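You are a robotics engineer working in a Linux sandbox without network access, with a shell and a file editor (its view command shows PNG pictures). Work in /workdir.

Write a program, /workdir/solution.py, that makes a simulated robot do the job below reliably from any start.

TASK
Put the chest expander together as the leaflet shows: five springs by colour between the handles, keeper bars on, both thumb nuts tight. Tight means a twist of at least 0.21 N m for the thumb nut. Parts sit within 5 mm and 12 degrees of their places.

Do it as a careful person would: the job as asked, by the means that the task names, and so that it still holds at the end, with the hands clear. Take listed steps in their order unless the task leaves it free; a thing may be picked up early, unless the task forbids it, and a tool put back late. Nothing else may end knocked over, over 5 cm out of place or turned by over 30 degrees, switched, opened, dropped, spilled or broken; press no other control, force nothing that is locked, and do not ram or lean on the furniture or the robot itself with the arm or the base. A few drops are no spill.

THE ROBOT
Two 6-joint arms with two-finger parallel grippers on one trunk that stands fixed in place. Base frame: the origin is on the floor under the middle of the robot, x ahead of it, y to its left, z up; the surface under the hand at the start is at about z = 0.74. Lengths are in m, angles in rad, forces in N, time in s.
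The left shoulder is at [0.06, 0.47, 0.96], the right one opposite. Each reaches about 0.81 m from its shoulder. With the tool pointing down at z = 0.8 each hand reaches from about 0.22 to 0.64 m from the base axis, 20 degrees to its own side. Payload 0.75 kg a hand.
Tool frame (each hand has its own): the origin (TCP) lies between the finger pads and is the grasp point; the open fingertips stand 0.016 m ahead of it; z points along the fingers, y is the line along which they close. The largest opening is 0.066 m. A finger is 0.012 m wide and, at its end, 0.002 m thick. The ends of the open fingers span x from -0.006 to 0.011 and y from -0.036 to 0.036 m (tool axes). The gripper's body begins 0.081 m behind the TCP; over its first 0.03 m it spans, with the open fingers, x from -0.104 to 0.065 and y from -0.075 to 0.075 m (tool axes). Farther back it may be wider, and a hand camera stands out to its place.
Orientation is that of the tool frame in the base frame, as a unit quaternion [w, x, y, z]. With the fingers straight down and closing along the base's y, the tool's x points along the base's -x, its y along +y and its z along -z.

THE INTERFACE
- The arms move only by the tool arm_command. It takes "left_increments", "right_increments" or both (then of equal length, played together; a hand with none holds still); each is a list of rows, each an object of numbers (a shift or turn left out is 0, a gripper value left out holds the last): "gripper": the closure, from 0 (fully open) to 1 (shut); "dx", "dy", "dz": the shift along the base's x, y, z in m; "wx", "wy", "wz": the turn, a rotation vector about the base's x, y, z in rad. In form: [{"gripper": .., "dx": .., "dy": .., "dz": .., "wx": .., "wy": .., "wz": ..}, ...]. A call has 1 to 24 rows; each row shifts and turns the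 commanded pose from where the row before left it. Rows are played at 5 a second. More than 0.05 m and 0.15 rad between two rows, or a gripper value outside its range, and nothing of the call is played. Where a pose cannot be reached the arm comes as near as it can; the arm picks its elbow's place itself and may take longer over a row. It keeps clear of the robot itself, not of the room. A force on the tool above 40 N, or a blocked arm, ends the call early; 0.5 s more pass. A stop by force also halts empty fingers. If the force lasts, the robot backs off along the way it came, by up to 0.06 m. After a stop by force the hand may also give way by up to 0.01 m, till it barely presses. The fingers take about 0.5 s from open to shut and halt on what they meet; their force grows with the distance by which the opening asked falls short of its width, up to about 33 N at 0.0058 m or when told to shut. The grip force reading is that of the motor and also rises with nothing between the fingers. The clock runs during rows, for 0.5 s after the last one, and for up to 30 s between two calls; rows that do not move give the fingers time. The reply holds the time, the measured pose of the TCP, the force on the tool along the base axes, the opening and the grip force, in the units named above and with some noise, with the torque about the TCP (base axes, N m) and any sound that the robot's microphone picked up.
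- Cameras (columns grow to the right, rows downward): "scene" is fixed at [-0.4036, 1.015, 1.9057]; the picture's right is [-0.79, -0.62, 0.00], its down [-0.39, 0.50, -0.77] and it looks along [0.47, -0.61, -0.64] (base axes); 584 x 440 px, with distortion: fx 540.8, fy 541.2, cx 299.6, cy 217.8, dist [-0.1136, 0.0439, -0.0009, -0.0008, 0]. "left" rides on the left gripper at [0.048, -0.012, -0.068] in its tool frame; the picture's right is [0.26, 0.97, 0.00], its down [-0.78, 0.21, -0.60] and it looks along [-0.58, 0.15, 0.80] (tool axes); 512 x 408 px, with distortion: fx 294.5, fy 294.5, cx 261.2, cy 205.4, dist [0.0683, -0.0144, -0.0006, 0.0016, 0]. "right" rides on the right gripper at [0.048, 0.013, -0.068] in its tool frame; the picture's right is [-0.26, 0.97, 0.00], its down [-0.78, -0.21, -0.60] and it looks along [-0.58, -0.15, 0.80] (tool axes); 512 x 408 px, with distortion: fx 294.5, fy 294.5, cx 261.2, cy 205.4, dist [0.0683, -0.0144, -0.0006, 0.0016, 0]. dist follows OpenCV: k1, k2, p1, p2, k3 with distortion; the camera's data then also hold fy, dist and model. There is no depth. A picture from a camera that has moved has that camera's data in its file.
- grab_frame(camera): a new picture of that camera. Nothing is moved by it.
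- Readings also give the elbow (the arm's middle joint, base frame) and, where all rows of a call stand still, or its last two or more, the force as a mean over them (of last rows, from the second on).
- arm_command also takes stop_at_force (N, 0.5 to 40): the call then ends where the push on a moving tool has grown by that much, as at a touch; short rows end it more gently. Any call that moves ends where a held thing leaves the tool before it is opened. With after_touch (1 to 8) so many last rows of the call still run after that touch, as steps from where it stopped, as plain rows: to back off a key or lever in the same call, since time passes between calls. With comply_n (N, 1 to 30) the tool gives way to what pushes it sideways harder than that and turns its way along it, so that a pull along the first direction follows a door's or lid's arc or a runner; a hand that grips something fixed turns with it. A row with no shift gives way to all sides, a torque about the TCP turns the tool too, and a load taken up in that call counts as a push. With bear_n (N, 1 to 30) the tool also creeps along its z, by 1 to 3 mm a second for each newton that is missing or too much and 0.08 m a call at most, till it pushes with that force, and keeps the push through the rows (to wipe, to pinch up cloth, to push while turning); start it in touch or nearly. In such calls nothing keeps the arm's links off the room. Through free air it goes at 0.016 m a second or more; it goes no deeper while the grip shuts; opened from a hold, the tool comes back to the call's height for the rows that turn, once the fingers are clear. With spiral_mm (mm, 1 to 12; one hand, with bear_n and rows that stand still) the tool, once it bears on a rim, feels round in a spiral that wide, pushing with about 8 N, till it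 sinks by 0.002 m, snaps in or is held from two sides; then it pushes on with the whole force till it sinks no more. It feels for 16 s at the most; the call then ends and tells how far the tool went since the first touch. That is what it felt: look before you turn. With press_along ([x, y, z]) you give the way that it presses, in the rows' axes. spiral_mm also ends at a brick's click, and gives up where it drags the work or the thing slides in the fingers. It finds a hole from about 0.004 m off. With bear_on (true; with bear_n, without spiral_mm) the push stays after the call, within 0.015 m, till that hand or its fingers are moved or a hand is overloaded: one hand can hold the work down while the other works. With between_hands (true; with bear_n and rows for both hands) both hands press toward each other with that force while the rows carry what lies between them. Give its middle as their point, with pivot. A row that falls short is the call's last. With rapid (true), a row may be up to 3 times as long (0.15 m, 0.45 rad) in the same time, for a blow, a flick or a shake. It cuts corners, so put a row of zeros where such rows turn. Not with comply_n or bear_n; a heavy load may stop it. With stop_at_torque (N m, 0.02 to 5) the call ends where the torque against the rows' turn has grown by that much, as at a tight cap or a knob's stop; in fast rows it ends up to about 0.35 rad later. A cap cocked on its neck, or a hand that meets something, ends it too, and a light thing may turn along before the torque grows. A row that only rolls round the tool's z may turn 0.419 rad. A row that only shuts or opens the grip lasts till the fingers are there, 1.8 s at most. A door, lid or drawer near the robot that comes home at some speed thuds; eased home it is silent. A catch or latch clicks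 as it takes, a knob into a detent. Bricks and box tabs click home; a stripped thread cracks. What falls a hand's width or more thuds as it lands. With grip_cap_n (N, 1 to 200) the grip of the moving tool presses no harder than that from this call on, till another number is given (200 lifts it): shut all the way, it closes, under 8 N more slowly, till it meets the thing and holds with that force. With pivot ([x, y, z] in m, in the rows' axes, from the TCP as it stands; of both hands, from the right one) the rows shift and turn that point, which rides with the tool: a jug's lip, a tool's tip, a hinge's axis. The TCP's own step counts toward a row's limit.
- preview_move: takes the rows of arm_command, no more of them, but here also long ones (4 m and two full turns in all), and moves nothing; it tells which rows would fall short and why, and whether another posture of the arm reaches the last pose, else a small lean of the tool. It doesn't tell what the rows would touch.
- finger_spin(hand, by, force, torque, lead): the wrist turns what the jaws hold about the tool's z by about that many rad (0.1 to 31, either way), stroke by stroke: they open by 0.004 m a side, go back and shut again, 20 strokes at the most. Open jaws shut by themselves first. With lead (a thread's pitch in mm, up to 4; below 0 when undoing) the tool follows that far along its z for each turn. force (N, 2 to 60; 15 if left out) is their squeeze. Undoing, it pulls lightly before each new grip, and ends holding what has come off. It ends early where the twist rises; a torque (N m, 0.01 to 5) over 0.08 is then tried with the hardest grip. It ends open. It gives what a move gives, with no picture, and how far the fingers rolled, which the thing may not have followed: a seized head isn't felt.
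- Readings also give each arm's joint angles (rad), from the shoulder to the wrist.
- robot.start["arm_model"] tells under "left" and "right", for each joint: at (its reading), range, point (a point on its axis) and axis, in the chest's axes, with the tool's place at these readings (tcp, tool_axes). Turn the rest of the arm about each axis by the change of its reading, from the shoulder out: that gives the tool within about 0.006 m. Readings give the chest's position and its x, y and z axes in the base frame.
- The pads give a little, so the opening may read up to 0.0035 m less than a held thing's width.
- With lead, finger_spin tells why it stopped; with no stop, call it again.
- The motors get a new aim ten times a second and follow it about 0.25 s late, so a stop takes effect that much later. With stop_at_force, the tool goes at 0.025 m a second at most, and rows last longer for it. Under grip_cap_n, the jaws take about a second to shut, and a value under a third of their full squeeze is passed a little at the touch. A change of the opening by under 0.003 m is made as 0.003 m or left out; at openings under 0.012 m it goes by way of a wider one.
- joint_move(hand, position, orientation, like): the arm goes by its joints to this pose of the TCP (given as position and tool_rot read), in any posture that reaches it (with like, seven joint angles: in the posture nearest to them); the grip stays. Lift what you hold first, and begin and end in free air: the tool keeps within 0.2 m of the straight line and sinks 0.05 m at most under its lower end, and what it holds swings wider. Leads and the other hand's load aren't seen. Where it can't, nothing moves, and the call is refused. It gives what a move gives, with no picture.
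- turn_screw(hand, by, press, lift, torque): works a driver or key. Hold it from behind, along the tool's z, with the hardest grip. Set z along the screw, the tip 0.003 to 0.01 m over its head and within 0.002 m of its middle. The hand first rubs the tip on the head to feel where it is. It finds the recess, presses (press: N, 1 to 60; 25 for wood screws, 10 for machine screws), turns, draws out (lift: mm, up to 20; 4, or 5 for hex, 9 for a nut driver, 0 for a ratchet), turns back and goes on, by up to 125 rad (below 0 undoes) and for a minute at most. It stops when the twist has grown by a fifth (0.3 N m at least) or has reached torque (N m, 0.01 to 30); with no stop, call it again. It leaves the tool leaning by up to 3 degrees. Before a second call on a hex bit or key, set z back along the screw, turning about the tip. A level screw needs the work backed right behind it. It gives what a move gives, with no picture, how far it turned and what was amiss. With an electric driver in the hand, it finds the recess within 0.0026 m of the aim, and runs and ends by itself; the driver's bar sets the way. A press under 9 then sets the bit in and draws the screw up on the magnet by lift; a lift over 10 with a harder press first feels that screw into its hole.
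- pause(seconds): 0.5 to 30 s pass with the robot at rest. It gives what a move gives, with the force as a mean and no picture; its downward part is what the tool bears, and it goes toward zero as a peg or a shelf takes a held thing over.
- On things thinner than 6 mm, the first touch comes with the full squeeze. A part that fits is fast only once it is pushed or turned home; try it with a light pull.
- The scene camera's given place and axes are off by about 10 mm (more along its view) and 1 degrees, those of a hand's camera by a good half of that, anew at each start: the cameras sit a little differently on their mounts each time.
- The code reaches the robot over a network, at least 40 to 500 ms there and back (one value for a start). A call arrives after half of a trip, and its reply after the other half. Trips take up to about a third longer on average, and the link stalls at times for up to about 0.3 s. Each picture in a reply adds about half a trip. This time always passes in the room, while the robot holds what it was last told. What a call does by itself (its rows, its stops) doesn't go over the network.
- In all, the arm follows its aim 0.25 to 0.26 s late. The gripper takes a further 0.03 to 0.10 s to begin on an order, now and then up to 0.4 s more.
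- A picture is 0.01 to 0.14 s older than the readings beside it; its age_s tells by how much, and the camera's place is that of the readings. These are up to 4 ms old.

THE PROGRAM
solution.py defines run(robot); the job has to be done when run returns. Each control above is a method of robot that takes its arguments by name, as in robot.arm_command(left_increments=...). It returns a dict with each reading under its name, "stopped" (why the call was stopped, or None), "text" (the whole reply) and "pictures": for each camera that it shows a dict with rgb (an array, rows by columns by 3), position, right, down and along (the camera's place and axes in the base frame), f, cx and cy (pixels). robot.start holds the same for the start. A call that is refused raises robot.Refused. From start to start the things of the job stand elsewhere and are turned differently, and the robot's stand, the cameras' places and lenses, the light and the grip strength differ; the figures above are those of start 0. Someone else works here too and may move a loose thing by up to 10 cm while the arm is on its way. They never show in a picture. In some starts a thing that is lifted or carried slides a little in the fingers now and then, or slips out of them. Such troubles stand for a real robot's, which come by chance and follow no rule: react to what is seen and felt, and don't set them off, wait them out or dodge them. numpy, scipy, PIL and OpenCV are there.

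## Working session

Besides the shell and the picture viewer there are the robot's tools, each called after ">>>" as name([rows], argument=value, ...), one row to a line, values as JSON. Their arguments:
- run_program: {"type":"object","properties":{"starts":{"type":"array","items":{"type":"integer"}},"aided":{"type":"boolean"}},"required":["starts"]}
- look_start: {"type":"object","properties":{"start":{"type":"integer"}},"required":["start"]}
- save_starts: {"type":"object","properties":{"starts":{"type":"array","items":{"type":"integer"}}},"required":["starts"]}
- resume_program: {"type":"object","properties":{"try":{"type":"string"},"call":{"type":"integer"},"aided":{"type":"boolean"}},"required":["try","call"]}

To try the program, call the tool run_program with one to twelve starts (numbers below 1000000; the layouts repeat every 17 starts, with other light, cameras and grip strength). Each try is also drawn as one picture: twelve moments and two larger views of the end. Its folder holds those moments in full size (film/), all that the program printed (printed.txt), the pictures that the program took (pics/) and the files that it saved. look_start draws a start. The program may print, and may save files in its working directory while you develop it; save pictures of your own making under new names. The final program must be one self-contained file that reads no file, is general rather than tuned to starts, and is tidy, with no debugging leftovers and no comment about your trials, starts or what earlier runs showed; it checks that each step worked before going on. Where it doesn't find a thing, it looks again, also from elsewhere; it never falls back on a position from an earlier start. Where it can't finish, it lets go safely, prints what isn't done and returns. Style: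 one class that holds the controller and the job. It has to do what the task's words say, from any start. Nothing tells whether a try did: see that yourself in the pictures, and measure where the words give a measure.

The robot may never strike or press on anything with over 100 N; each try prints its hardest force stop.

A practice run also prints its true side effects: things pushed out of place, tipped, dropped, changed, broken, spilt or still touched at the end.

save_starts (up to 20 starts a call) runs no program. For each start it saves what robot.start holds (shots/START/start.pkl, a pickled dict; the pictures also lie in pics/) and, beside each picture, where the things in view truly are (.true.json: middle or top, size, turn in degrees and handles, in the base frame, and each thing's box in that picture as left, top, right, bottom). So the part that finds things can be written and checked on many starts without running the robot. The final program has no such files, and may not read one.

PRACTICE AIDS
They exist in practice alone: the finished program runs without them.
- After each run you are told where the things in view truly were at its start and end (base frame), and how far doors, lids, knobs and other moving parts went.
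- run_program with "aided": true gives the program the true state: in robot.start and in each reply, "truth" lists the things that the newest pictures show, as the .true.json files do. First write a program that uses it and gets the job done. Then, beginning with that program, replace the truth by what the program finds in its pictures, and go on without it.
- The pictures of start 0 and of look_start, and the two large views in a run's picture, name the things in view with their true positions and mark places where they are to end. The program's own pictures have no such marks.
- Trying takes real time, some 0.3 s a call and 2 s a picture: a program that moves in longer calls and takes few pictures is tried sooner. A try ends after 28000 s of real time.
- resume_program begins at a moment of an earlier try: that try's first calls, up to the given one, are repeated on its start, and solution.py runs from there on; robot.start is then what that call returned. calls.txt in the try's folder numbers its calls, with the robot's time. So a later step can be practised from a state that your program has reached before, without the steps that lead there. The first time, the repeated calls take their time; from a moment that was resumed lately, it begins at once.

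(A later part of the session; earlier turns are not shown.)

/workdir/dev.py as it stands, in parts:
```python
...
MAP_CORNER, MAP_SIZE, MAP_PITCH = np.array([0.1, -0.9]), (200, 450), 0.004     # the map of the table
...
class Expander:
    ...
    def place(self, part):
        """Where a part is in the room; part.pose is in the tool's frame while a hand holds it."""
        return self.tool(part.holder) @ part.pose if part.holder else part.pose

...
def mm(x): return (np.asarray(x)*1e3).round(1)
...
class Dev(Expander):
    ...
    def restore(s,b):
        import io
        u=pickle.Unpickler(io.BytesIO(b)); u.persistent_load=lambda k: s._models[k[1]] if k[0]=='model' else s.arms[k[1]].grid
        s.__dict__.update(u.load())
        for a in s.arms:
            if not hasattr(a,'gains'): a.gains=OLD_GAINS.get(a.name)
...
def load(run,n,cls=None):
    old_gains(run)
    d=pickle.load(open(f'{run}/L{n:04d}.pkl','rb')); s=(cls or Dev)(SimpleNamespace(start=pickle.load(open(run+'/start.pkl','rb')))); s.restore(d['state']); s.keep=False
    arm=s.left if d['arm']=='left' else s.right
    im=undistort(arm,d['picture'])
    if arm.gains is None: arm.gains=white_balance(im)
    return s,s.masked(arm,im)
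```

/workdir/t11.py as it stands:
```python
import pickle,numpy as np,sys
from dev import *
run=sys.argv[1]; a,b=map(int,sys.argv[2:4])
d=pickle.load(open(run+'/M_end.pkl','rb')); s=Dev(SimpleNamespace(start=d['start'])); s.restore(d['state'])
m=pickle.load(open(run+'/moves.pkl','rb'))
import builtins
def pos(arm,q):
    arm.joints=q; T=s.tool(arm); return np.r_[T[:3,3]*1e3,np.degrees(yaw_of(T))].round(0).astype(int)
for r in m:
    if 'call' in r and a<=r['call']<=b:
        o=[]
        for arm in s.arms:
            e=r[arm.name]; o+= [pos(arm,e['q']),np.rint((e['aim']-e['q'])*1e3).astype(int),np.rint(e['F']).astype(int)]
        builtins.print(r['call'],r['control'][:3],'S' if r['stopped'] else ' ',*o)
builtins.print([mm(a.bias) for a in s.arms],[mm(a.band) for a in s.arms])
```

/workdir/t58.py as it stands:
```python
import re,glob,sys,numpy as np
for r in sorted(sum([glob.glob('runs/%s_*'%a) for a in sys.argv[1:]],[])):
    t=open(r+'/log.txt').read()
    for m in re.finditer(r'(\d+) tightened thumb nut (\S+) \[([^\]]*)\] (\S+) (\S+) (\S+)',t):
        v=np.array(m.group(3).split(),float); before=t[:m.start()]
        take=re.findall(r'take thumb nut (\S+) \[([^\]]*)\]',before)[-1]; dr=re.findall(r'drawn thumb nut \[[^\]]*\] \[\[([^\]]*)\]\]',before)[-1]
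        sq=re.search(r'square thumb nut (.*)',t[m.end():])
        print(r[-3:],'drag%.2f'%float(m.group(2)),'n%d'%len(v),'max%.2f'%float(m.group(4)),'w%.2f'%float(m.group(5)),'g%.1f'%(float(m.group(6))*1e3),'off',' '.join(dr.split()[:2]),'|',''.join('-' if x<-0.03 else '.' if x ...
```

>>> run_program(starts=[253,254,255,256,257,258,259,260,261,262,263,264])

```text
start 253: the program ran to its end; ended at 1637 s after 1132 calls; force stops 0; side effects: none; picture: runs/038_start253/film.png
truly, at the start (base frame, m): expander handle middle [0.435, 0.221, 0.756], turned -93.0 degrees; expander handle middle [0.428, 0.405, 0.764], turned 86.0 degrees; yellow expander spring middle [0.494, -0.234, 0.759], turned -20.0 degrees; blue expander spring middle [0.508, -0.195, 0.759], turned -20.0 degrees; red expander spring middle [0.452, -0.353, 0.759], turned -20.0 degrees; blue expander spring middle [0.466, -0.314, 0.759], turned -20.0 degrees; yellow expander spring middle [0.48, -0.274, 0.759], turned -20.0 degrees; keeper bar middle [0.55, 0.432, 0.752], turned -4.0 degrees; keeper bar middle [0.605, 0.428, 0.752], turned -4.0 degrees; thumb nut middle [0.395, 0.514, 0.755], turned -94.0 degrees; thumb nut middle [0.47, 0.509, 0.755], turned -94.0 degrees; expander spring board middle [0.48, -0.274, 0.749], turned -110.0 degrees
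truly, at the end (base frame, m): expander handle middle [0.36, 0.258, 0.757], turned -90.0 degrees; expander handle middle [0.359, -0.068, 0.756], turned 89.0 degrees; yellow expander spring middle [0.304, 0.094, 0.751], turned 90.0 degrees; blue expander spring middle [0.332, 0.094, 0.751], turned 90.0 degrees; red expander spring middle [0.36, 0.094, 0.751], turned 90.0 degrees; blue expander spring middle [0.389, 0.094, 0.751], turned 90.0 degrees; yellow expander spring middle [0.416, 0.094, 0.751], turned 90.0 degrees; keeper bar middle [0.36, -0.026, 0.757], turned 89.0 degrees; keeper bar middle [0.36, 0.215, 0.757], turned 90.0 degrees; thumb nut middle [0.36, -0.025, 0.769], turned -177.0 degrees; thumb nut middle [0.36, 0.215, 0.769], turned 109.0 degrees; expander parts board middle [0.49, 0.435, 0.744], turned -94.0 degrees; expander spring board middle [0.48, -0.274, 0.749], turned -110.0 degrees
UNDONE [] t 1637 wall 3123

start 254: the program ran to its end; ended at 1925 s after 1191 calls; force stops 0; side effects: none; picture: runs/038_start254/film.png
truly, at the start (base frame, m): expander handle middle [0.561, 0.233, 0.756], turned -99.0 degrees; expander handle middle [0.476, 0.414, 0.764], turned 87.0 degrees; yellow expander spring middle [0.562, -0.226, 0.759], turned -12.0 degrees; blue expander spring middle [0.57, -0.185, 0.759], turned -12.0 degrees; red expander spring middle [0.536, -0.35, 0.759], turned -12.0 degrees; blue expander spring middle [0.545, -0.309, 0.759], turned -12.0 degrees; yellow expander spring middle [0.553, -0.267, 0.759], turned -12.0 degrees; keeper bar middle [0.598, 0.443, 0.752], turned -3.0 degrees; keeper bar middle [0.653, 0.44, 0.752], turned -3.0 degrees; thumb nut middle [0.434, 0.517, 0.755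], turned 53.0 degrees; thumb nut middle [0.516, 0.519, 0.755], turned -93.0 degrees; expander parts board middle [0.538, 0.446, 0.744], turned -93.0 degrees
truly, at the end (base frame, m): expander handle middle [0.407, 0.259, 0.756], turned -90.0 degrees; expander handle middle [0.406, -0.067, 0.756], turned 90.0 degrees; yellow expander spring middle [0.462, 0.095, 0.751], turned 90.0 degrees; blue expander spring middle [0.378, 0.095, 0.751], turned 90.0 degrees; red expander spring middle [0.406, 0.096, 0.751], turned 90.0 degrees; blue expander spring middle [0.435, 0.095, 0.751], turned 90.0 degrees; yellow expander spring middle [0.35, 0.095, 0.751], turned 90.0 degrees; keeper bar middle [0.405, -0.024, 0.757], turned 90.0 degrees; keeper bar middle [0.406, 0.215, 0.757], turned 90.0 degrees; thumb nut middle [0.406, -0.024, 0.769], turned -33.0 degrees; thumb nut middle [0.407, 0.216, 0.769], turned -149.0 degrees; expander parts board middle [0.538, 0.446, 0.744], turned -93.0 degrees; expander spring board middle [0.553, -0.267, 0.749], turned -102.0 degrees
UNDONE [] t 1925 wall 3472

start 255: the program ran to its end; ended at 1904 s after 1325 calls; force stops 0; side effects: none; picture: runs/038_start255/film.png
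truly, at the start (base frame, m): expander handle middle [0.5, 0.074, 0.756], turned -95.0 degrees; expander handle middle [0.44, 0.247, 0.764], turned 82.0 degrees; yellow expander spring middle [0.476, -0.382, 0.759], turned -8.0 degrees; blue expander spring middle [0.482, -0.341, 0.759], turned -8.0 degrees; red expander spring middle [0.458, -0.507, 0.759], turned -8.0 degrees; blue expander spring middle [0.464, -0.465, 0.759], turned -8.0 degrees; yellow expander spring middle [0.47, -0.424, 0.759], turned -8.0 degrees; keeper bar middle [0.548, 0.274, 0.752], turned -4.0 degrees; keeper bar middle [0.603, 0.271, 0.752], turned -4.0 degrees; thumb nut middle [0.394, 0.358, 0.755], turned -94.0 degrees; thumb nut middle [0.475, 0.368, 0.755], turned -136.0 degrees; expander parts board middle [0.488, 0.279, 0.744], turned -94.0 degrees; expander spring board middle [0.47, -0.424, 0.749], turned -98.0 degrees
truly, at the end (base frame, m): expander handle middle [0.37, 0.109, 0.757], turned -90.0 degrees; expander handle middle [0.37, -0.217, 0.756], turned 90.0 degrees; yellow expander spring middle [0.426, -0.056, 0.751], turned 90.0 degrees; blue expander spring middle [0.342, -0.055, 0.751], turned 90.0 degrees; red expander spring middle [0.37, -0.055, 0.751], turned 90.0 degrees; blue expander spring middle [0.398, -0.055, 0.751], turned 90.0 degrees; yellow expander spring middle [0.314, -0.055, 0.751], turned 90.0 degrees; keeper bar middle [0.371, -0.174, 0.757], turned 89.0 degrees; keeper bar middle [0.37, 0.066, 0.757], turned 90.0 degrees; thumb nut middle [0.371, -0.174, 0.769], turned 64.0 degrees; thumb nut middle [0.37, 0.066, 0.769], turned 133.0 degrees; expander spring board middle [0.47, -0.424, 0.749], turned -98.0 degrees; expander parts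 board middle [0.488, 0.279, 0.744], turned -94.0 degrees
UNDONE [] t 1904 wall 3443

start 256: the program ran to its end; ended at 2020 s after 1278 calls; force stops 0; side effects: none; picture: runs/038_start256/film.png
truly, at the start (base frame, m): expander handle middle [0.56, 0.216, 0.756], turned -99.0 degrees; expander handle middle [0.47, 0.398, 0.764], turned 89.0 degrees; yellow expander spring middle [0.524, -0.228, 0.759], turned 0.0 degrees; blue expander spring middle [0.524, -0.186, 0.759], turned 0.0 degrees; red expander spring middle [0.524, -0.354, 0.759], turned 0.0 degrees; blue expander spring middle [0.524, -0.312, 0.759], turned 0.0 degrees; yellow expander spring middle [0.524, -0.27, 0.759], turned 0.0 degrees; keeper bar middle [0.59, 0.43, 0.752], turned -1.0 degrees; keeper bar middle [0.645, 0.429, 0.752], turned -1.0 degrees; thumb nut middle [0.444, 0.504, 0.755], turned 43.0 degrees; thumb nut middle [0.496, 0.499, 0.755], turned -58.0 degrees; expander parts board middle [0.53, 0.432, 0.744], turned -91.0 degrees; expander spring board middle [0.524, -0.27, 0.749], turned -90.0 degrees
truly, at the end (base frame, m): expander handle middle [0.4, 0.232, 0.756], turned -91.0 degrees; expander handle middle [0.397, -0.094, 0.756], turned 89.0 degrees; yellow expander spring middle [0.454, 0.067, 0.751], turned 90.0 degrees; blue expander spring middle [0.426, 0.067, 0.751], turned 90.0 degrees; red expander spring middle [0.399, 0.067, 0.751], turned 90.0 degrees; blue expander spring middle [0.371, 0.068, 0.751], turned 90.0 degrees; yellow expander spring middle [0.342, 0.068, 0.751], turned 90.0 degrees; keeper bar middle [0.397, -0.052, 0.757], turned 89.0 degrees; keeper bar middle [0.4, 0.189, 0.757], turned 88.0 degrees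; thumb nut middle [0.398, -0.051, 0.769], turned -33.0 degrees; thumb nut middle [0.4, 0.189, 0.769], turned -123.0 degrees; expander parts board middle [0.531, 0.432, 0.744], turned -91.0 degrees; expander spring board middle [0.524, -0.27, 0.749], turned -90.0 degrees; massage ball middle [0.105, -0.735, 0.776], turned 90.0 degrees
UNDONE [] t 2020 wall 3753

start 257: the program ran to its end; ended at 1903 s after 1223 calls; force stops 0; side effects: none; picture: runs/038_start257/film.png
truly, at the start (base frame, m): expander handle middle [0.535, 0.179, 0.756], turned -81.0 degrees; expander handle middle [0.485, 0.354, 0.764], turned 91.0 degrees; yellow expander spring middle [0.513, -0.278, 0.759], turned 7.0 degrees; blue expander spring middle [0.509, -0.236, 0.759], turned 7.0 degrees; red expander spring middle [0.528, -0.403, 0.759], turned 7.0 degrees; blue expander spring middle [0.523, -0.362, 0.759], turned 7.0 degrees; yellow expander spring middle [0.518, -0.32, 0.759], turned 7.0 degrees; keeper bar middle [0.605, 0.39, 0.752], turned 1.0 degrees; keeper bar middle [0.66, 0.391, 0.752], turned 1.0 degrees; thumb nut middle [0.444, 0.461, 0.755], turned -89.0 degrees; thumb nut middle [0.519, 0.461, 0.755], turned -89.0 degrees; expander spring board middle [0.518, -0.32, 0.749], turned -83.0 degrees
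truly, at the end (base frame, m): expander handle middle [0.409, 0.189, 0.757], turned -92.0 degrees; expander handle middle [0.397, -0.137, 0.756], turned 87.0 degrees; yellow expander spring middle [0.459, 0.023, 0.751], turned 88.0 degrees; blue expander spring middle [0.431, 0.024, 0.751], turned 88.0 degrees; red expander spring middle [0.403, 0.025, 0.751], turned 88.0 degrees; blue expander spring middle [0.375, 0.026, 0.751], turned 88.0 degrees; yellow expander spring middle [0.347, 0.027, 0.751], turned 88.0 degrees; keeper bar middle [0.399, -0.094, 0.757], turned -93.0 degrees; keeper bar middle [0.407, 0.146, 0.757], turned 88.0 degrees; thumb nut middle [0.399, -0.094, 0.769], turned -173.0 degrees; thumb nut middle [0.407, 0.146, 0.769], turned -146.0 degrees; expander parts board middle [0.545, 0.39, 0.744], turned -89.0 degrees; expander spring board middle [0.518, -0.32, 0.749], turned -83.0 degrees
UNDONE [] t 1903 wall 3480

start 258: the program ran to its end; ended at 1584 s after 1150 calls; force stops 0; side effects: none; picture: runs/038_start258/film.png
truly, at the start (base frame, m): expander handle middle [0.464, 0.078, 0.756], turned -83.0 degrees; expander handle middle [0.365, 0.246, 0.764], turned 89.0 degrees; yellow expander spring middle [0.461, -0.386, 0.759], turned -4.0 degrees; blue expander spring middle [0.464, -0.344, 0.759], turned -4.0 degrees; red expander spring middle [0.469, -0.531, 0.755], turned 171.0 degrees; blue expander spring middle [0.455, -0.469, 0.759], turned -4.0 degrees; yellow expander spring middle [0.458, -0.428, 0.759], turned -4.0 degrees; keeper bar middle [0.485, 0.28, 0.752], turned -1.0 degrees; keeper bar middle [0.54, 0.279, 0.752], turned -1.0 degrees; thumb nut middle [0.326, 0.353, 0.755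], turned -91.0 degrees; thumb nut middle [0.401, 0.353, 0.755], turned -91.0 degrees; expander spring board middle [0.458, -0.428, 0.749], turned -94.0 degrees; expander parts board middle [0.425, 0.28, 0.744], turned -91.0 degrees
truly, at the end (base frame, m): expander handle middle [0.313, 0.094, 0.756], turned -89.0 degrees; expander handle middle [0.321, -0.232, 0.756], turned 91.0 degrees; yellow expander spring middle [0.373, -0.069, 0.751], turned 91.0 degrees; blue expander spring middle [0.345, -0.07, 0.751], turned 91.0 degrees; red expander spring middle [0.317, -0.07, 0.751], turned -89.0 degrees; blue expander spring middle [0.289, -0.071, 0.751], turned 91.0 degrees; yellow expander spring middle [0.261, -0.072, 0.751], turned 91.0 degrees; keeper bar middle [0.319, -0.189, 0.757], turned 91.0 degrees; keeper bar middle [0.314, 0.051, 0.757], turned 91.0 degrees; thumb nut middle [0.32, -0.189, 0.769], turned -150.0 degrees; thumb nut middle [0.314, 0.051, 0.769], turned -141.0 degrees; expander spring board middle [0.458, -0.428, 0.749], turned -94.0 degrees; expander parts board middle [0.425, 0.28, 0.744], turned -91.0 degrees
UNDONE [] t 1584 wall 2976

start 259: the program ran to its end; ended at 1794 s after 1213 calls; force stops 0; side effects: none; picture: runs/038_start259/film.png
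truly, at the start (base frame, m): expander handle middle [0.496, 0.242, 0.756], turned -86.0 degrees; expander handle middle [0.423, 0.403, 0.764], turned 90.0 degrees; yellow expander spring middle [0.481, -0.214, 0.759], turned -9.0 degrees; blue expander spring middle [0.487, -0.172, 0.759], turned -9.0 degrees; red expander spring middle [0.462, -0.338, 0.759], turned -9.0 degrees; blue expander spring middle [0.468, -0.297, 0.759], turned -9.0 degrees; yellow expander spring middle [0.474, -0.255, 0.759], turned -9.0 degrees; keeper bar middle [0.544, 0.437, 0.752], turned 0.0 degrees; keeper bar middle [0.599, 0.437, 0.752], turned 0.0 degrees; thumb nut middle [0.384, 0.51, 0.755], turned -90.0 degrees; thumb nut middle [0.44, 0.512, 0.755], turned 123.0 degrees; expander parts board middle [0.484, 0.438, 0.744], turned -90.0 degrees; expander spring board middle [0.474, -0.255, 0.749], turned -99.0 degrees
truly, at the end (base frame, m): expander handle middle [0.374, 0.256, 0.757], turned -91.0 degrees; expander handle middle [0.368, -0.07, 0.756], turned 89.0 degrees; yellow expander spring middle [0.427, 0.091, 0.751], turned 89.0 degrees; blue expander spring middle [0.399, 0.091, 0.751], turned 89.0 degrees; red expander spring middle [0.371, 0.092, 0.751], turned 89.0 degrees; blue expander spring middle [0.344, 0.092, 0.751], turned 89.0 degrees; yellow expander spring middle [0.315, 0.092, 0.751], turned 89.0 degrees; keeper bar middle [0.368, -0.027, 0.757], turned 89.0 degrees; keeper bar middle [0.373, 0.213, 0.757], turned 89.0 degrees; thumb nut middle [0.369, -0.027, 0.769], turned -164.0 degrees; thumb nut middle [0.373, 0.213, 0.769], turned 54.0 degrees; expander parts board middle [0.484, 0.438, 0.744], turned -90.0 degrees; expander spring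 board middle [0.474, -0.255, 0.749], turned -99.0 degrees
UNDONE [] t 1794 wall 3478

start 260: the program ran to its end; ended at 1648 s after 1194 calls; force stops 0; side effects: none; picture: runs/038_start260/film.png
truly, at the start (base frame, m): expander handle middle [0.422, 0.124, 0.756], turned -109.0 degrees; expander handle middle [0.37, 0.303, 0.764], turned 86.0 degrees; yellow expander spring middle [0.431, -0.322, 0.759], turned -6.0 degrees; blue expander spring middle [0.427, -0.269, 0.759], turned -11.0 degrees; red expander spring middle [0.418, -0.448, 0.759], turned -6.0 degrees; blue expander spring middle [0.423, -0.406, 0.759], turned -6.0 degrees; yellow expander spring middle [0.427, -0.364, 0.759], turned -6.0 degrees; keeper bar middle [0.493, 0.328, 0.752], turned -4.0 degrees; keeper bar middle [0.548, 0.324, 0.752], turned -4.0 degrees; thumb nut middle [0.339, 0.412, 0.755], turned -94.0 degrees; thumb nut middle [0.413, 0.407, 0.755], turned -94.0 degrees; expander spring board middle [0.427, -0.364, 0.749], turned -96.0 degrees; expander parts board middle [0.433, 0.333, 0.744], turned -94.0 degrees; expander leaflet middle [0.703, 0.003, 0.873], turned -89.0 degrees
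truly, at the end (base frame, m): expander handle middle [0.316, 0.154, 0.757], turned -91.0 degrees; expander handle middle [0.311, -0.171, 0.756], turned 89.0 degrees; yellow expander spring middle [0.37, -0.01, 0.751], turned 89.0 degrees; blue expander spring middle [0.285, -0.01, 0.751], turned 89.0 degrees; red expander spring middle [0.313, -0.01, 0.751], turned 89.0 degrees; blue expander spring middle [0.341, -0.01, 0.751], turned 89.0 degrees; yellow expander spring middle [0.257, -0.01, 0.751], turned 89.0 degrees; keeper bar middle [0.311, -0.129, 0.757], turned -91.0 degrees; keeper bar middle [0.315, 0.111, 0.757], turned 89.0 degrees; thumb nut middle [0.311, -0.128, 0.769], turned -162.0 degrees; thumb nut middle [0.315, 0.111, 0.769], turned -175.0 degrees; expander spring board middle [0.427, -0.364, 0.749], turned -96.0 degrees; expander parts board middle [0.433, 0.333, 0.744], turned -94.0 degrees
UNDONE [] t 1648 wall 2978

start 261: the program ran to its end; ended at 996 s after 638 calls; force stops 0; side effects: none; picture: runs/038_start261/film.png
truly, at the start (base frame, m): expander handle middle [0.568, 0.187, 0.756], turned -92.0 degrees; expander handle middle [0.529, 0.347, 0.764], turned 90.0 degrees; yellow expander spring middle [0.56, -0.267, 0.759], turned 7.0 degrees; blue expander spring middle [0.555, -0.226, 0.759], turned 7.0 degrees; red expander spring middle [0.574, -0.393, 0.759], turned 7.0 degrees; blue expander spring middle [0.57, -0.351, 0.759], turned 7.0 degrees; yellow expander spring middle [0.565, -0.309, 0.759], turned 7.0 degrees; keeper bar middle [0.649, 0.382, 0.752], turned 0.0 degrees; keeper bar middle [0.704, 0.382, 0.752], turned 0.0 degrees; thumb nut middle [0.489, 0.454, 0.755], turned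 -90.0 degrees; thumb nut middle [0.574, 0.457, 0.755], turned -94.0 degrees; expander spring board middle [0.565, -0.309, 0.749], turned -83.0 degrees
truly, at the end (base frame, m): expander handle middle [0.462, 0.198, 0.756], turned -90.0 degrees; expander handle middle [0.465, -0.129, 0.756], turned 90.0 degrees; yellow expander spring middle [0.56, -0.267, 0.759], turned 7.0 degrees; blue expander spring middle [0.555, -0.226, 0.759], turned 7.0 degrees; red expander spring middle [0.574, -0.393, 0.759], turned 7.0 degrees; blue expander spring middle [0.57, -0.351, 0.759], turned 7.0 degrees; yellow expander spring middle [0.565, -0.309, 0.759], turned 7.0 degrees; keeper bar middle [0.487, -0.476, 0.744], turned -90.0 degrees; keeper bar middle [0.576, 0.527, 0.744], turned 90.0 degrees; thumb nut middle [0.574, 0.457, 0.755], turned -94.0 degrees; expander parts board middle [0.589, 0.382, 0.744], turned -90.0 degrees; expander spring board middle [0.565, -0.309, 0.749], turned -83.0 degrees; massage ball middle [0.086, -0.716, 0.776], turned 90.0 degrees
UNDONE ['fetching the right thumb nut', 'spring 3 (red spring)', 'spring 2 (blue spring)', 'spring 4 (blue spring)', 'spring 1 (yellow spring)', 'spring 5 (yellow spring)', 'the left keeper bar', 'the right keeper bar', 'putting on the left thumb nut', 'running down the left thumb nut', 'tightening the left thumb nut', 'putting on the right thumb nut', 'running down the right thumb nut', 'tightening the right thumb nut'] t 996 wall 950

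start 262: the program ran to its end; ended at 1945 s after 1228 calls; force stops 0; side effects: none; picture: runs/038_start262/film.png
truly, at the start (base frame, m): expander handle middle [0.458, 0.232, 0.756], turned -78.0 degrees; expander handle middle [0.368, 0.4, 0.764], turned 86.0 degrees; yellow expander spring middle [0.452, -0.236, 0.759], turned 5.0 degrees; blue expander spring middle [0.448, -0.194, 0.759], turned 5.0 degrees; red expander spring middle [0.462, -0.362, 0.759], turned 5.0 degrees; blue expander spring middle [0.458, -0.32, 0.759], turned 5.0 degrees; yellow expander spring middle [0.455, -0.278, 0.759], turned 5.0 degrees; keeper bar middle [0.491, 0.426, 0.752], turned -4.0 degrees; keeper bar middle [0.546, 0.422, 0.752], turned -4.0 degrees; thumb nut middle [0.32, 0.508, 0.755], turned 6.0 degrees; thumb nut middle [0.411, 0.504, 0.755], turned -94.0 degrees; expander spring board middle [0.455, -0.278, 0.749], turned -85.0 degrees; expander parts board middle [0.431, 0.431, 0.744], turned -94.0 degrees
truly, at the end (base frame, m): expander handle middle [0.314, 0.235, 0.757], turned -92.0 degrees; expander handle middle [0.298, -0.09, 0.756], turned 88.0 degrees; yellow expander spring middle [0.362, 0.069, 0.751], turned 87.0 degrees; blue expander spring middle [0.334, 0.07, 0.751], turned 87.0 degrees; red expander spring middle [0.306, 0.071, 0.751], turned 87.0 degrees; blue expander spring middle [0.278, 0.072, 0.751], turned 87.0 degrees; yellow expander spring middle [0.25, 0.073, 0.751], turned 87.0 degrees; keeper bar middle [0.299, -0.048, 0.757], turned 87.0 degrees; keeper bar middle [0.312, 0.192, 0.757], turned 87.0 degrees; thumb nut middle [0.3, -0.047, 0.769], turned -81.0 degrees; thumb nut middle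 [0.312, 0.192, 0.769], turned 158.0 degrees; expander parts board middle [0.431, 0.431, 0.744], turned -94.0 degrees; expander spring board middle [0.455, -0.278, 0.749], turned -85.0 degrees
UNDONE [] t 1945 wall 3630

start 263: the program ran to its end; ended at 1591 s after 1153 calls; force stops 0; side effects: none; picture: runs/038_start263/film.png
truly, at the start (base frame, m): expander handle middle [0.532, 0.216, 0.756], turned -57.0 degrees; expander handle middle [0.447, 0.396, 0.764], turned 113.0 degrees; yellow expander spring middle [0.554, -0.237, 0.759], turned 9.0 degrees; blue expander spring middle [0.547, -0.195, 0.759], turned 9.0 degrees; red expander spring middle [0.573, -0.361, 0.759], turned 9.0 degrees; blue expander spring middle [0.567, -0.32, 0.759], turned 9.0 degrees; yellow expander spring middle [0.56, -0.278, 0.759], turned 9.0 degrees; keeper bar middle [0.59, 0.43, 0.752], turned 0.0 degrees; keeper bar middle [0.645, 0.43, 0.752], turned 0.0 degrees; thumb nut middle [0.43, 0.519, 0.755], turned 127.0 degrees; thumb nut middle [0.505, 0.502, 0.755], turned -90.0 degrees; expander parts board middle [0.53, 0.43, 0.744], turned -90.0 degrees; expander spring board middle [0.56, -0.278, 0.749], turned -81.0 degrees
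truly, at the end (base frame, m): expander handle middle [0.412, 0.23, 0.757], turned -90.0 degrees; expander handle middle [0.412, -0.096, 0.756], turned 90.0 degrees; yellow expander spring middle [0.467, 0.066, 0.751], turned 90.0 degrees; blue expander spring middle [0.439, 0.066, 0.751], turned 90.0 degrees; red expander spring middle [0.412, 0.066, 0.751], turned 90.0 degrees; blue expander spring middle [0.384, 0.065, 0.751], turned 90.0 degrees; yellow expander spring middle [0.356, 0.065, 0.751], turned 90.0 degrees; keeper bar middle [0.413, -0.054, 0.757], turned -90.0 degrees; keeper bar middle [0.412, 0.187, 0.757], turned 90.0 degrees; thumb nut middle [0.413, -0.053, 0.769], turned 43.0 degrees; thumb nut middle [0.412, 0.187, 0.769], turned -143.0 degrees; expander parts board middle [0.53, 0.43, 0.744], turned -90.0 degrees; expander spring board middle [0.56, -0.278, 0.749], turned -81.0 degrees
UNDONE [] t 1591 wall 3024

start 264: the program ran to its end; ended at 1556 s after 1163 calls; force stops 0; side effects: none; picture: runs/038_start264/film.png
truly, at the start (base frame, m): expander handle middle [0.489, 0.065, 0.756], turned -89.0 degrees; expander handle middle [0.412, 0.246, 0.764], turned 89.0 degrees; yellow expander spring middle [0.469, -0.375, 0.759], turned -5.0 degrees; blue expander spring middle [0.473, -0.333, 0.759], turned -5.0 degrees; red expander spring middle [0.457, -0.5, 0.759], turned -5.0 degrees; blue expander spring middle [0.461, -0.459, 0.759], turned -5.0 degrees; yellow expander spring middle [0.465, -0.417, 0.759], turned -5.0 degrees; keeper bar middle [0.532, 0.28, 0.752], turned -1.0 degrees; keeper bar middle [0.587, 0.279, 0.752], turned -1.0 degrees; thumb nut middle [0.373, 0.353, 0.755],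 turned -91.0 degrees; thumb nut middle [0.448, 0.352, 0.755], turned -91.0 degrees; expander parts board middle [0.472, 0.28, 0.744], turned -91.0 degrees; expander spring board middle [0.465, -0.417, 0.749], turned -95.0 degrees; expander leaflet middle [0.776, -0.009, 0.873], turned -97.0 degrees
truly, at the end (base frame, m): expander handle middle [0.367, 0.093, 0.756], turned -91.0 degrees; expander handle middle [0.362, -0.233, 0.756], turned 89.0 degrees; yellow expander spring middle [0.421, -0.073, 0.751], turned 89.0 degrees; blue expander spring middle [0.393, -0.072, 0.751], turned 89.0 degrees; red expander spring middle [0.365, -0.072, 0.751], turned 89.0 degrees; blue expander spring middle [0.337, -0.072, 0.751], turned 89.0 degrees; yellow expander spring middle [0.309, -0.071, 0.751], turned 89.0 degrees; keeper bar middle [0.364, -0.191, 0.757], turned 88.0 degrees; keeper bar middle [0.366, 0.049, 0.757], turned 88.0 degrees; thumb nut middle [0.363, -0.19, 0.769], turned 111.0 degrees; thumb nut middle [0.366, 0.05, 0.769], turned -152.0 degrees; expander spring board middle [0.465, -0.417, 0.749], turned -95.0 degrees; expander parts board middle [0.472, 0.28, 0.744], turned -91.0 degrees
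UNDONE [] t 1556 wall 2889
```

```bash
cd /workdir; for r in runs/038_*; do echo == $r $(tail -2 $r/log.txt | cut -c1-120); grep -n "Trouble\|STOP\|SOUND\|BUG" $r/log.txt | grep -v "torque grew" | cut -c1-130; done
```

```text
== runs/038_start253 The chest expander is put together. MARK end 1132 t 1637.4
== runs/038_start254 The chest expander is put together. MARK end 1191 t 1925.0
92:Trouble: it is not where it was
== runs/038_start255 The chest expander is put together. MARK end 1325 t 1904.0
37:  STOP 109 stopped in row 4 (left hand): the held thing left the tool; the commanded pose is now the measured one
38:Trouble: stopped in row 4 (left hand): the held thing left the tool; the commanded pose is now the measured one
205:Trouble: the handles have shifted
== runs/038_start256 The chest expander is put together. MARK end 1278 t 2019.6
190:  STOP 463 stopped in row 5 (right hand): the held thing left the tool; the commanded pose is now the measured one
191:Trouble: stopped in row 5 (right hand): the held thing left the tool; the commanded pose is now the measured one
== runs/038_start257 The chest expander is put together. MARK end 1223 t 1902.6
58:Trouble: it is not where it was
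== runs/038_start258 The chest expander is put together. MARK end 1150 t 1584.2
70:Trouble: it is not where it was
== runs/038_start259 The chest expander is put together. MARK end 1213 t 1793.8
== runs/038_start260 The chest expander is put together. MARK end 1194 t 1648.0
211:  STOP 484 stopped in row 6 (right hand): the held thing left the tool; the commanded pose is now the measured one
212:Trouble: stopped in row 6 (right hand): the held thing left the tool; the commanded pose is now the measured one
== runs/038_start261 Not done: fetching the right thumb nut, spring 3 (red spring), spring 2 (blue spring), spring 4 (blue spring), spring 1 MARK end 638 t 995.7
106:  STOP 298 stopped in row 4 (right hand): the held thing left the tool; the commanded pose is now the measured one
107:  SOUND 298 ['heard: thud']
108:Trouble: stopped in row 4 (right hand): the held thing left the tool; the commanded pose is now the measured one
111:  SOUND 299 ['heard: thud']
127:Trouble: a thumb nut is not to be seen
142:Trouble: a thumb nut is not to be seen
157:Trouble: a thumb nut is not to be seen
172:Trouble: a thumb nut is not to be seen
187:Trouble: a thumb nut is not to be seen
202:Trouble: a thumb nut is not to be seen
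217:Trouble: a thumb nut is not to be seen
232:Trouble: a thumb nut is not to be seen
247:Trouble: a thumb nut is not to be seen
== runs/038_start262 The chest expander is put together. MARK end 1228 t 1945.0
== runs/038_start263 The chest expander is put together. MARK end 1153 t 1591.4
== runs/038_start264 The chest expander is put together. MARK end 1163 t 1556.0
70:Trouble: it is not where it was
114:  STOP 305 stopped in row 7 (right hand): the held thing left the tool; the commanded pose is now the measured one
115:Trouble: stopped in row 7 (right hand): the held thing left the tool; the commanded pose is now the measured one
374:  STOP 816 stopped in row 17 (left hand): the held thing left the tool; the commanded pose is now the measured one
```

```bash
cd /workdir; sed -n 60,128p runs/038_start261/log.txt | cut -c1-150; python3 t11.py runs/038_start261 283 300 | cut -c1-160; python3 t58.py 038 | cut -c1-200
```

```text
   L184 l ok *ke86/0/1 th89/0/1
184 held keeper bar 19.0 [ -0.5  -4.2   3.  -15.8  -0.4  -0.1]
188 laid keeper bar [ 0.3 -2.   4.4 -0.6 -0.6  0.1] [-6.3, 0.3, 1.9]
   L194 l ok *ke100/0/4 th91/0/2
194 lies keeper bar [-3.1 -3.6 -0.   0.  -0.  -0.9]
MARK 194 194 t 297.7
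STEP t 298 wall 260
Next: fetching the right keeper bar
194 stopover keeper bar left [400.  32. 740.   0.   0.   0.] 0 0
   L197 l ok *ke100/0/1
   L200 l ok *ke100/0/1
209 gripped keeper bar 19.0 [ 0.1 -0.1 -0.5 -0.1 -0.2  0. ]
   L216 l ok ha80/0/3 *ke84/0/1
216 held keeper bar 19.0 [ 0.5  0.  -0.3  0.2 -0.1  0.1]
222 laid keeper bar [-1.2  0.6  3.1 -0.2  0.3 -0.1] [-6.7, 8.4, 2.8]
   L228 l ok ha83/0/1 *ke100/0/2
228 lies keeper bar [-2.4  1.   0.   0.  -0.  -0.7]
MARK 228 228 t 341.0
STEP t 341 wall 293
Next: fetching the right keeper bar
   L232 r ok ha85/0/0 *ke100/0/1
   L235 r ok ha83/0/0 *ke92/0/1
240 gripped keeper bar 19.0 [ 1.3 -0.5  0.9  0.4 -0.1 -0.1]
   L247 r ok re94/0/1 *ke95/0/1
247 held keeper bar 19.0 [-0.4 -0.  -0.9  0.1  0.1  0.2]
250 laid keeper bar [ 0.  -1.5  2.8 -0.9 -0.1 -0.1] [-2.4, -0.9, -2.9]
   L256 r ok re80/0/2 *ke100/0/2
256 lies keeper bar [-2.  -2.6 -0.  -0.  -0.  -0.1]
MARK 256 256 t 380.8
STEP t 381 wall 323
Next: fetching the right thumb nut
256 stopover thumb nut left [420.   0. 740.   0.   0. -60.] 0.17 0
   L259 l ok ke91/0/1 th95/0/1 *th86/0/2
   L262 l ok ke89/0/2 th94/0/1 *th91/0/2
268 gripped thumb nut 27.0 [-0.7  0.3  0.6  0.1 -0.7 -0.3]
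   L275 l ok ha84/0/3 *th97/0/1
275 held thumb nut 27.0 [ 0.4 -0.1 -0.9 -0.3  1.1  0.2]
277 laid thumb nut [-0.4  0.1  1.7  0.3  1.2 -0.2] [-5.7, 8.9, 3.2]
   L283 l ok ha88/0/1 *th94/0/1
283 lies thumb nut [ 0.5  0.5  0.1 -0.   0.  -0.2]
MARK 283 283 t 413.2
STEP t 413 wall 350
Next: fetching the right thumb nut
   L287 r ok ha87/0/1 *th87/0/2
   L290 r ok ha88/0/1 *th86/0/2
296 gripped thumb nut 25.1 [-0.5  0.  -0.6 -0.  -0.2  0. ]
  STOP 298 stopped in row 4 (right hand): the held thing left the tool; the commanded pose is now the measured one
  SOUND 298 ['heard: thud']
Trouble: stopped in row 4 (right hand): the held thing left the tool; the commanded pose is now the measured one
MARK 298 298 t 435.8
STEP t 436 wall 365
  SOUND 299 ['heard: thud']
   L306 r FAIL pa99/0/1 da100/0/2 ha91/0/2 *th--
   L308 r FAIL pa99/0/1 da100/0/1 ha91/0/1 *th--
   L311 r FAIL pa99/0/1 da91/0/1 ha92/0/1 *th--
   L314 l FAIL pa100/0/1 *th--
   L317 l FAIL pa100/0/1 th96/0/1 *th--
   L321 l FAIL pa100/0/0 ha81/0/2 *th--
   L324 l FAIL *th--
   L327 l FAIL pa100/0/1 *th--
   L330 l FAIL pa100/0/1 ke83/0/1 *th--
   L333 r FAIL da91/0/1 ha91/1/3 bl82/1/2 bl89/1/2 ye87/1/2 ye91/1/2 *th--
   L336 r FAIL da87/0/3 re93/0/2 bl91/0/2 bl95/0/1 ye94/0/1 ye92/0/1 *th--
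   L339 r FAIL da87/0/3 ha88/1/3 *th--
   L342 r FAIL bl91/0/2 ye96/0/0 ye91/0/1 *th--
   L345 r FAIL da91/0/1 re89/0/2 bl78/0/2 ye87/0/2 ye97/0/1 ke99/0/1 *th--
   L348 r FAIL da85/0/3 re94/1/3 bl93/1/3 ye81/0/3 ye92/1/3 *th--
Trouble: a thumb nut is not to be seen
MARK 348 348 t 513.2
284 arm   [ 364  446 1007  180] [ -3 -20 -19   1   9   0] [ 0 -1 -5] [ 488 -476  843 -180] [  0 -25  -3   0  -4   2] [ 3  0 -2]
285 arm   [ 364  447 1008  180] [ -1 -18 -17   1   9   0] [ 1  0 -4] [ 419   -3  834 -120] [  8  -7 -28  -1   9  -3] [-11 -13   1]
286 pau   [ 364  447 1008  180] [ -1 -18 -17   1   9   0] [ 0  0 -2] [ 419   -3  835 -120] [  8  -7 -26  -1   7  -3] [-10 -13   0]
288 arm   [ 365  447 1008  180] [ -1 -18 -16   1   9   2] [ 1 -1 -4] [ 420   -1  782 -120] [ 3 -7 -8 -4 -1 -2] [0 2 4]
289 pau   [ 365  447 1008  180] [ -1 -18 -16   1   9   2] [ 2  0 -3] [ 420   -2  781 -120] [  3  -7 -10  -4   0  -2] [1 2 4]
291 arm   [ 365  447 1008  180] [  0 -18 -16   1   9   2] [ 1  0 -3] [ 420   -2  780 -120] [  3  -7 -15  -4   4   0] [3 4 2]
292 arm   [ 365  447 1008  180] [  0 -18 -16   1   9   2] [ 2 -1 -2] [ 420   -3  776 -120] [  3 -11 -17   0  -6   8] [ -8 -10   3]
293 arm   [ 364  447 1008  180] [  0 -18 -16   1   7   2] [ 1 -2 -2] [ 420   -2  776 -120] [  3 -21 -33  -2   8   7] [ 0  1 -3]
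294 arm   [ 364  447 1008  180] [  0 -18 -16   1   7   2] [ 0 -1 -2] [ 423    1  768 -120] [  3   1 -33  -2   8   3] [-5 -7  4]
295 arm   [ 365  447 1009  180] [  0 -18 -14   1   7   2] [ 1 -2 -2] [ 420    0  761 -120] [  3  -3 -20  -4   8   3] [1 1 3]
296 arm   [ 365  447 1009  180] [  0 -17 -14   1   7   2] [ 2 -1 -2] [ 421   -1  761 -120] [  3  -3 -20  -1   8   3] [ 0 -1  5]
297 arm   [ 365  447 1009  180] [  0 -17 -14   1   7   2] [ 2 -2 -1] [ 420   -1  792 -120] [  3 -40 -24  -4   1   9] [ 1  0 -6]
298 arm S [ 366  447 1009  180] [  0 -12  -6   0  -6   0] [6 0 4] [ 419   -1  839 -120] [  0 -12  -6   0  -6   0] [-4 -5 -1]
299 arm   [ 365  447 1009  180] [  0 -12  -6   0 -11   0] [-1 -1 -1] [ 420   -1  839 -120] [  0 -12  -6   5  -3  -2] [0 1 1]
300 arm   [362 445 998 180] [ 3 -4 -3  2 -4  4] [1 2 3] [ 420   -1  839 -120] [  0 -12  -6   5  -1  -2] [ 0  1 -1]
[array([  0.6, -17.6,   1.8,  -0.1,  -2.9,   1.8]), array([  2.2, -10.7, -10.8,  -0. ,   0.3,   4.9])] [array([4.7, 8.1, 6.4, 1.8, 1.2, 4.3]), array([4.7, 9.4, 
253 drag0.09 n32 max0.38 w0.61 g25.0 off 4.1 0.9 | ...2..2..2.....3..2.41.-21662877 | -0.1 0.2 -1.5 4.0
253 drag0.12 n26 max0.38 w0.96 g25.0 off 2.3 0.9 | .-...--....--..21343546678 | -0.4 3.8 -1.1 2.1
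254 drag0.10 n34 max0.35 w0.49 g26.5 off 3.7 0.5 | 1.13111111.112..11.314223455566865 | -0.3 0.7 -9.5 2.1
254 drag0.13 n35 max0.38 w0.41 g25.3 off 3.6 1.3 | ..1.....1...............22334565679 | -0.2 -0.3 -0.1 1.3
255 drag0.07 n34 max0.37 w0.47 g25.2 off 3.4 -2.5 | .221.22.322.11.1.2.211323445556768 | -0.2 1.7 -1.2 4.0
255 drag0.14 n29 max0.37 w0.79 g25.2 off 3.9 -0.9 | ....---.....-2...-..141566778 | -0.4 2.2 0.5 1.5
256 drag0.13 n33 max0.41 w0.53 g25.1 off 4.6 -1.4 | 12.1-2.2.....2222.31...4453665789 | 0.0 2.1 -0.9 3.3
256 drag0.13 n34 max0.36 w0.47 g25.1 off 1.1 1.2 | 111.1.....-1.1.1.1.121..1314556777 | -0.4 1.7 1.1 1.0
257 drag0.13 n28 max0.32 w0.84 g26.3 off 3.1 -2.6 | .1111111..111123322556557655 | -0.3 2.1 -0.7 4.4
257 drag0.07 n35 max0.38 w0.42 g25.2 off 1. 0. | .2111.1.111.1.........1123454556688 | -0.5 3.2 0.3 1.8
258 drag0.07 n21 max0.36 w1.28 g25.4 off 4.6 -1.5 | 112111111111123455677 | -0.1 0.4 -1.2 3.9
258 drag0.07 n25 max0.26 w1.02 g25.1 off 2.1 0.8 | 2111121222233323333445555 | -0.3 -0.3 -0.6 1.3
258 drag0.07 n3 max0.42 w0.86 g25.4 off 2.1 0.8 | 988 | -0.3 -0.3 -0.6 1.3
259 drag0.11 n36 max0.38 w0.36 g25.2 off 2.8 -1.3 | -.1-...............11..1111233465778 | -0.2 -0.8 -6.8 2.5
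259 drag0.11 n35 max0.37 w0.41 g25.0 off 3.2 -1.3 | 1.1.11111.1...212111222..-133464687 | -0.4 -1.9 -2.5 0.6
260 drag0.06 n31 max0.36 w0.67 g25.2 off 4.5 -2.6 | 232.2.11.2.2..22.21222445654667 | -0.2 -0.9 -2.6 4.0
260 drag0.10 n33 max0.37 w0.52 g25.2 off 4. -0.2 | 1.-32.22.12.2.21.12.2.23134464777 | -0.4 -1.1 -2.0 0.9
262 drag0.15 n32 max0.35 w0.61 g26.5 off 3.4 -2.8 | 1--1-.-----.--1.-.3.125664594775 | -0.1 -1.3 -7.1 2.0
262 drag0.11 n29 max0.30 w0.78 g26.8 off 1.7 0.6 | 1....1.....12..12134345574465 | -0.1 -1.6 -1.1 0.8
262 drag0.11 n13 max0.35 w0.23 g24.7 off 1.7 0.6 | 7856761133455 | -0.1 -1.6 -1.1 0.8
263 drag0.13 n27 max0.40 w0.91 g25.2 off 4. -1.5 | ...1-1..1.2-.1....425354788 | -0.1 0.3 -2.7 4.5
263 drag0.14 n25 max0.39 w1.01 g25.2 off 1.9 1.5 | .......1..112223144476778 | -0.5 2.1 0.7 1.9
264 drag0.15 n25 max0.36 w1.03 g25.1 off 1.7 -1.3 | 21.11-.-.1-1-112335567678 | -0.2 2.7 0.5 3.3
264 drag0.13 n30 max0.37 w0.72 g25.1 off 2.2 -0.7 | 2212211111111.1212133335555777 | -0.4 3.4 1.9 0.7
```

View /workdir/runs/038_start261/film.png

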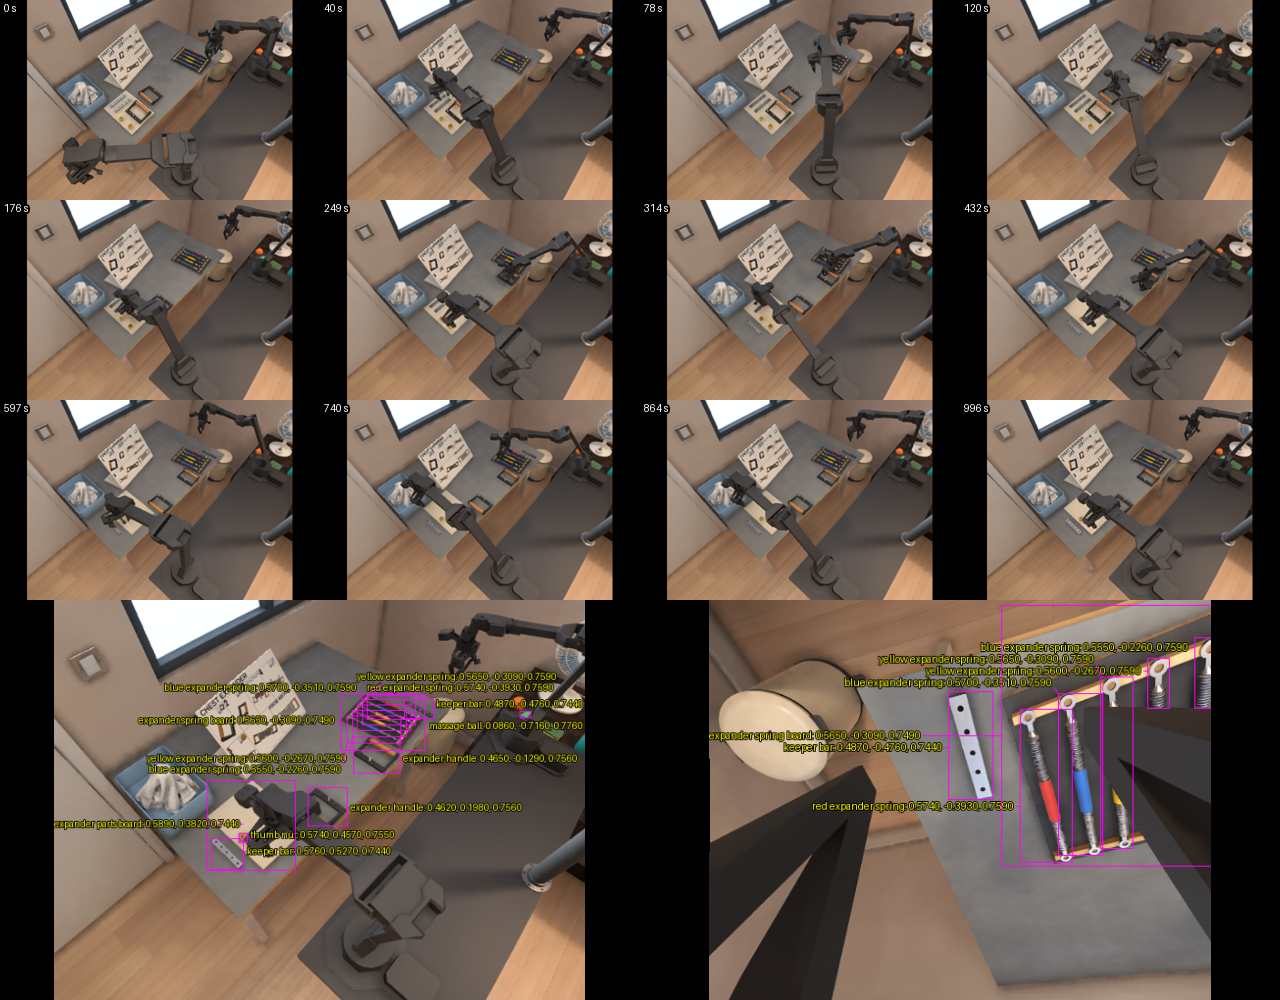

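```bash
cd /workdir; cat > t63.py <<'EOF'
from dev import *
import dev,sys,glob,re
P=builtins.print
for run in sorted(glob.glob('runs/02[4-8]_*')+glob.glob('runs/03[4-9]_*')+glob.glob('runs/04*')):
    try: text=open(run+'/log.txt').read()
    except OSError: continue
    marks=sorted(int(f.split('M_')[1][:-4]) for f in glob.glob(run+'/M_[0-9]*.pkl'))
    for m in re.finditer(r'STOP (\d+) .*\((\w+) hand\): the held thing left.*\n(?:.*SOUND.*\n)?Trouble',text):
        n=int(m.group(1))
        if n not in marks: continue
        try:
            d=pickle.load(open(f'{run}/M_{n}.pkl','rb')); s=Dev(SimpleNamespace(start=d['start'])); s.restore(d['state'])
            arm=getattr(s,m.group(2)); part=arm.part
            if not part: continue
            at=s.place(part)[:3,3]; key=part.at
            inland=cv2.distanceTransform(s.table.astype(np.uint8),cv2.DIST_L2,5)*MAP_PITCH; c,r=np.rint((at[:2]-MAP_CORNER)/MAP_PITCH).astype(int)
            fs=sorted(f for f in glob.glob(run+'/L*.pkl') if int(f[-8:-4])>n); out=None
            for f in fs[1:12]:
                s.restore(pickle.load(open(f,'rb'))['state']); p=[q for q in s.parts if q.at==key][0]
                if p.pose is not None and not p.missing: out=p; break
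            P(run[5:],n,part.name,mm(at).round(),'inland',mm(inland[r,c]).round(),'->',None if out is None else (mm(s.place(out)[:3,3]-at).round()[:2],round(getattr(out.model,'angle',0),1)))
        except Exception as e: P(run,n,'err',e)
EOF
python3 t63.py | sort -k3,4 | sed 's/array//'
```

```text
024_start17 328 blue spring [ 459. -357.  825.] inland 168.0 -> (([ -4., -28.]), 0)
027_start207 388 blue spring [ 462. -351.  797.] inland 213.0 -> (([-2., -0.]), 0)
027_start214 365 blue spring [ 513. -311.  829.] inland 180.0 -> (([-8.,  2.]), 0)
028_start231 497 blue spring [ 545. -197.  796.] inland 216.0 -> (([-1., -2.]), 0)
028_start223 149 handle [376.   2. 769.] inland 44.0 -> (([-4., -6.]), 0)
038_start255 109 handle [444. 296. 783.] inland 147.0 -> (([-1.,  3.]), 0)
024_start17 84 handle [446. 289. 823.] inland 144.0 -> (([-6., 18.]), 0)
024_start23 189 keeper bar [644. 376. 819.] inland 125.0 -> (([-1.,  1.]), 0)
027_start205 161 keeper bar [589. 423. 820.] inland 140.0 -> (([1., 0.]), 0)
027_start206 194 keeper bar [604. 384. 822.] inland 118.0 -> (([ 0., -0.]), 0)
028_start223 276 keeper bar [609. 383. 779.] inland 118.0 -> (([-1., -0.]), 0)
028_start227 718 keeper bar [602. 523. 770.] inland 116.0 -> (([2., 0.]), 0)
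028_start231 671 keeper bar [474. 285. 831.] inland 152.0 -> None
027_start212 441 red spring [ 561. -304.  826.] inland 228.0 -> (([  4., -44.]), 0)
027_start212 463 red spring [ 564. -349.  830.] inland 184.0 -> (([-8.,  1.]), 0)
027_start212 520 red spring [ 556. -346.  789.] inland 188.0 -> (([-17.,  11.]), 0)
038_start264 305 red spring [ 452. -492.  863.] inland 172.0 -> (([-11.,   2.]), 0)
024_start23 281 thumb nut [482. 447. 784.] inland 108.0 -> (([0., 0.]), 0)
024_start26 242 thumb nut [376. 356. 787.] inland 80.0 -> (([1., 1.]), 0)
024_start26 982 thumb nut [ 448. -622.  820.] inland 48.0 -> (([10., 41.]), 0)
027_start205 303 thumb nut [356.   6. 775.] inland 28.0 -> (([3., 0.]), 0)
027_start206 1182 thumb nut [ 368. -544.  821.] inland 36.0 -> None
028_start227 873 thumb nut [562. 460. 782.] inland 180.0 -> (([ 2., -3.]), 0)
034_start240 266 thumb nut [438. 461. 822.] inland 108.0 -> (([  2., -37.]), 3.1)
038_start261 298 thumb nut [419.  -0. 819.] inland 48.0 -> None
024_start16 504 yellow spring [ 550. -264.  795.] inland 220.0 -> (([-3.,  0.]), 0)
024_start17 446 yellow spring [ 447. -248.  827.] inland 156.0 -> (([ -1., -50.]), 0)
027_start214 499 yellow spring [ 511. -280.  825.] inland 180.0 -> (([ 0., 65.]), 0)
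038_start256 463 yellow spring [ 524. -273.  863.] inland 192.0 -> (([-8.,  1.]), 0)
038_start260 484 yellow spring [ 430. -362.  853.] inland 192.0 -> (([-11.,  -1.]), 0)
```

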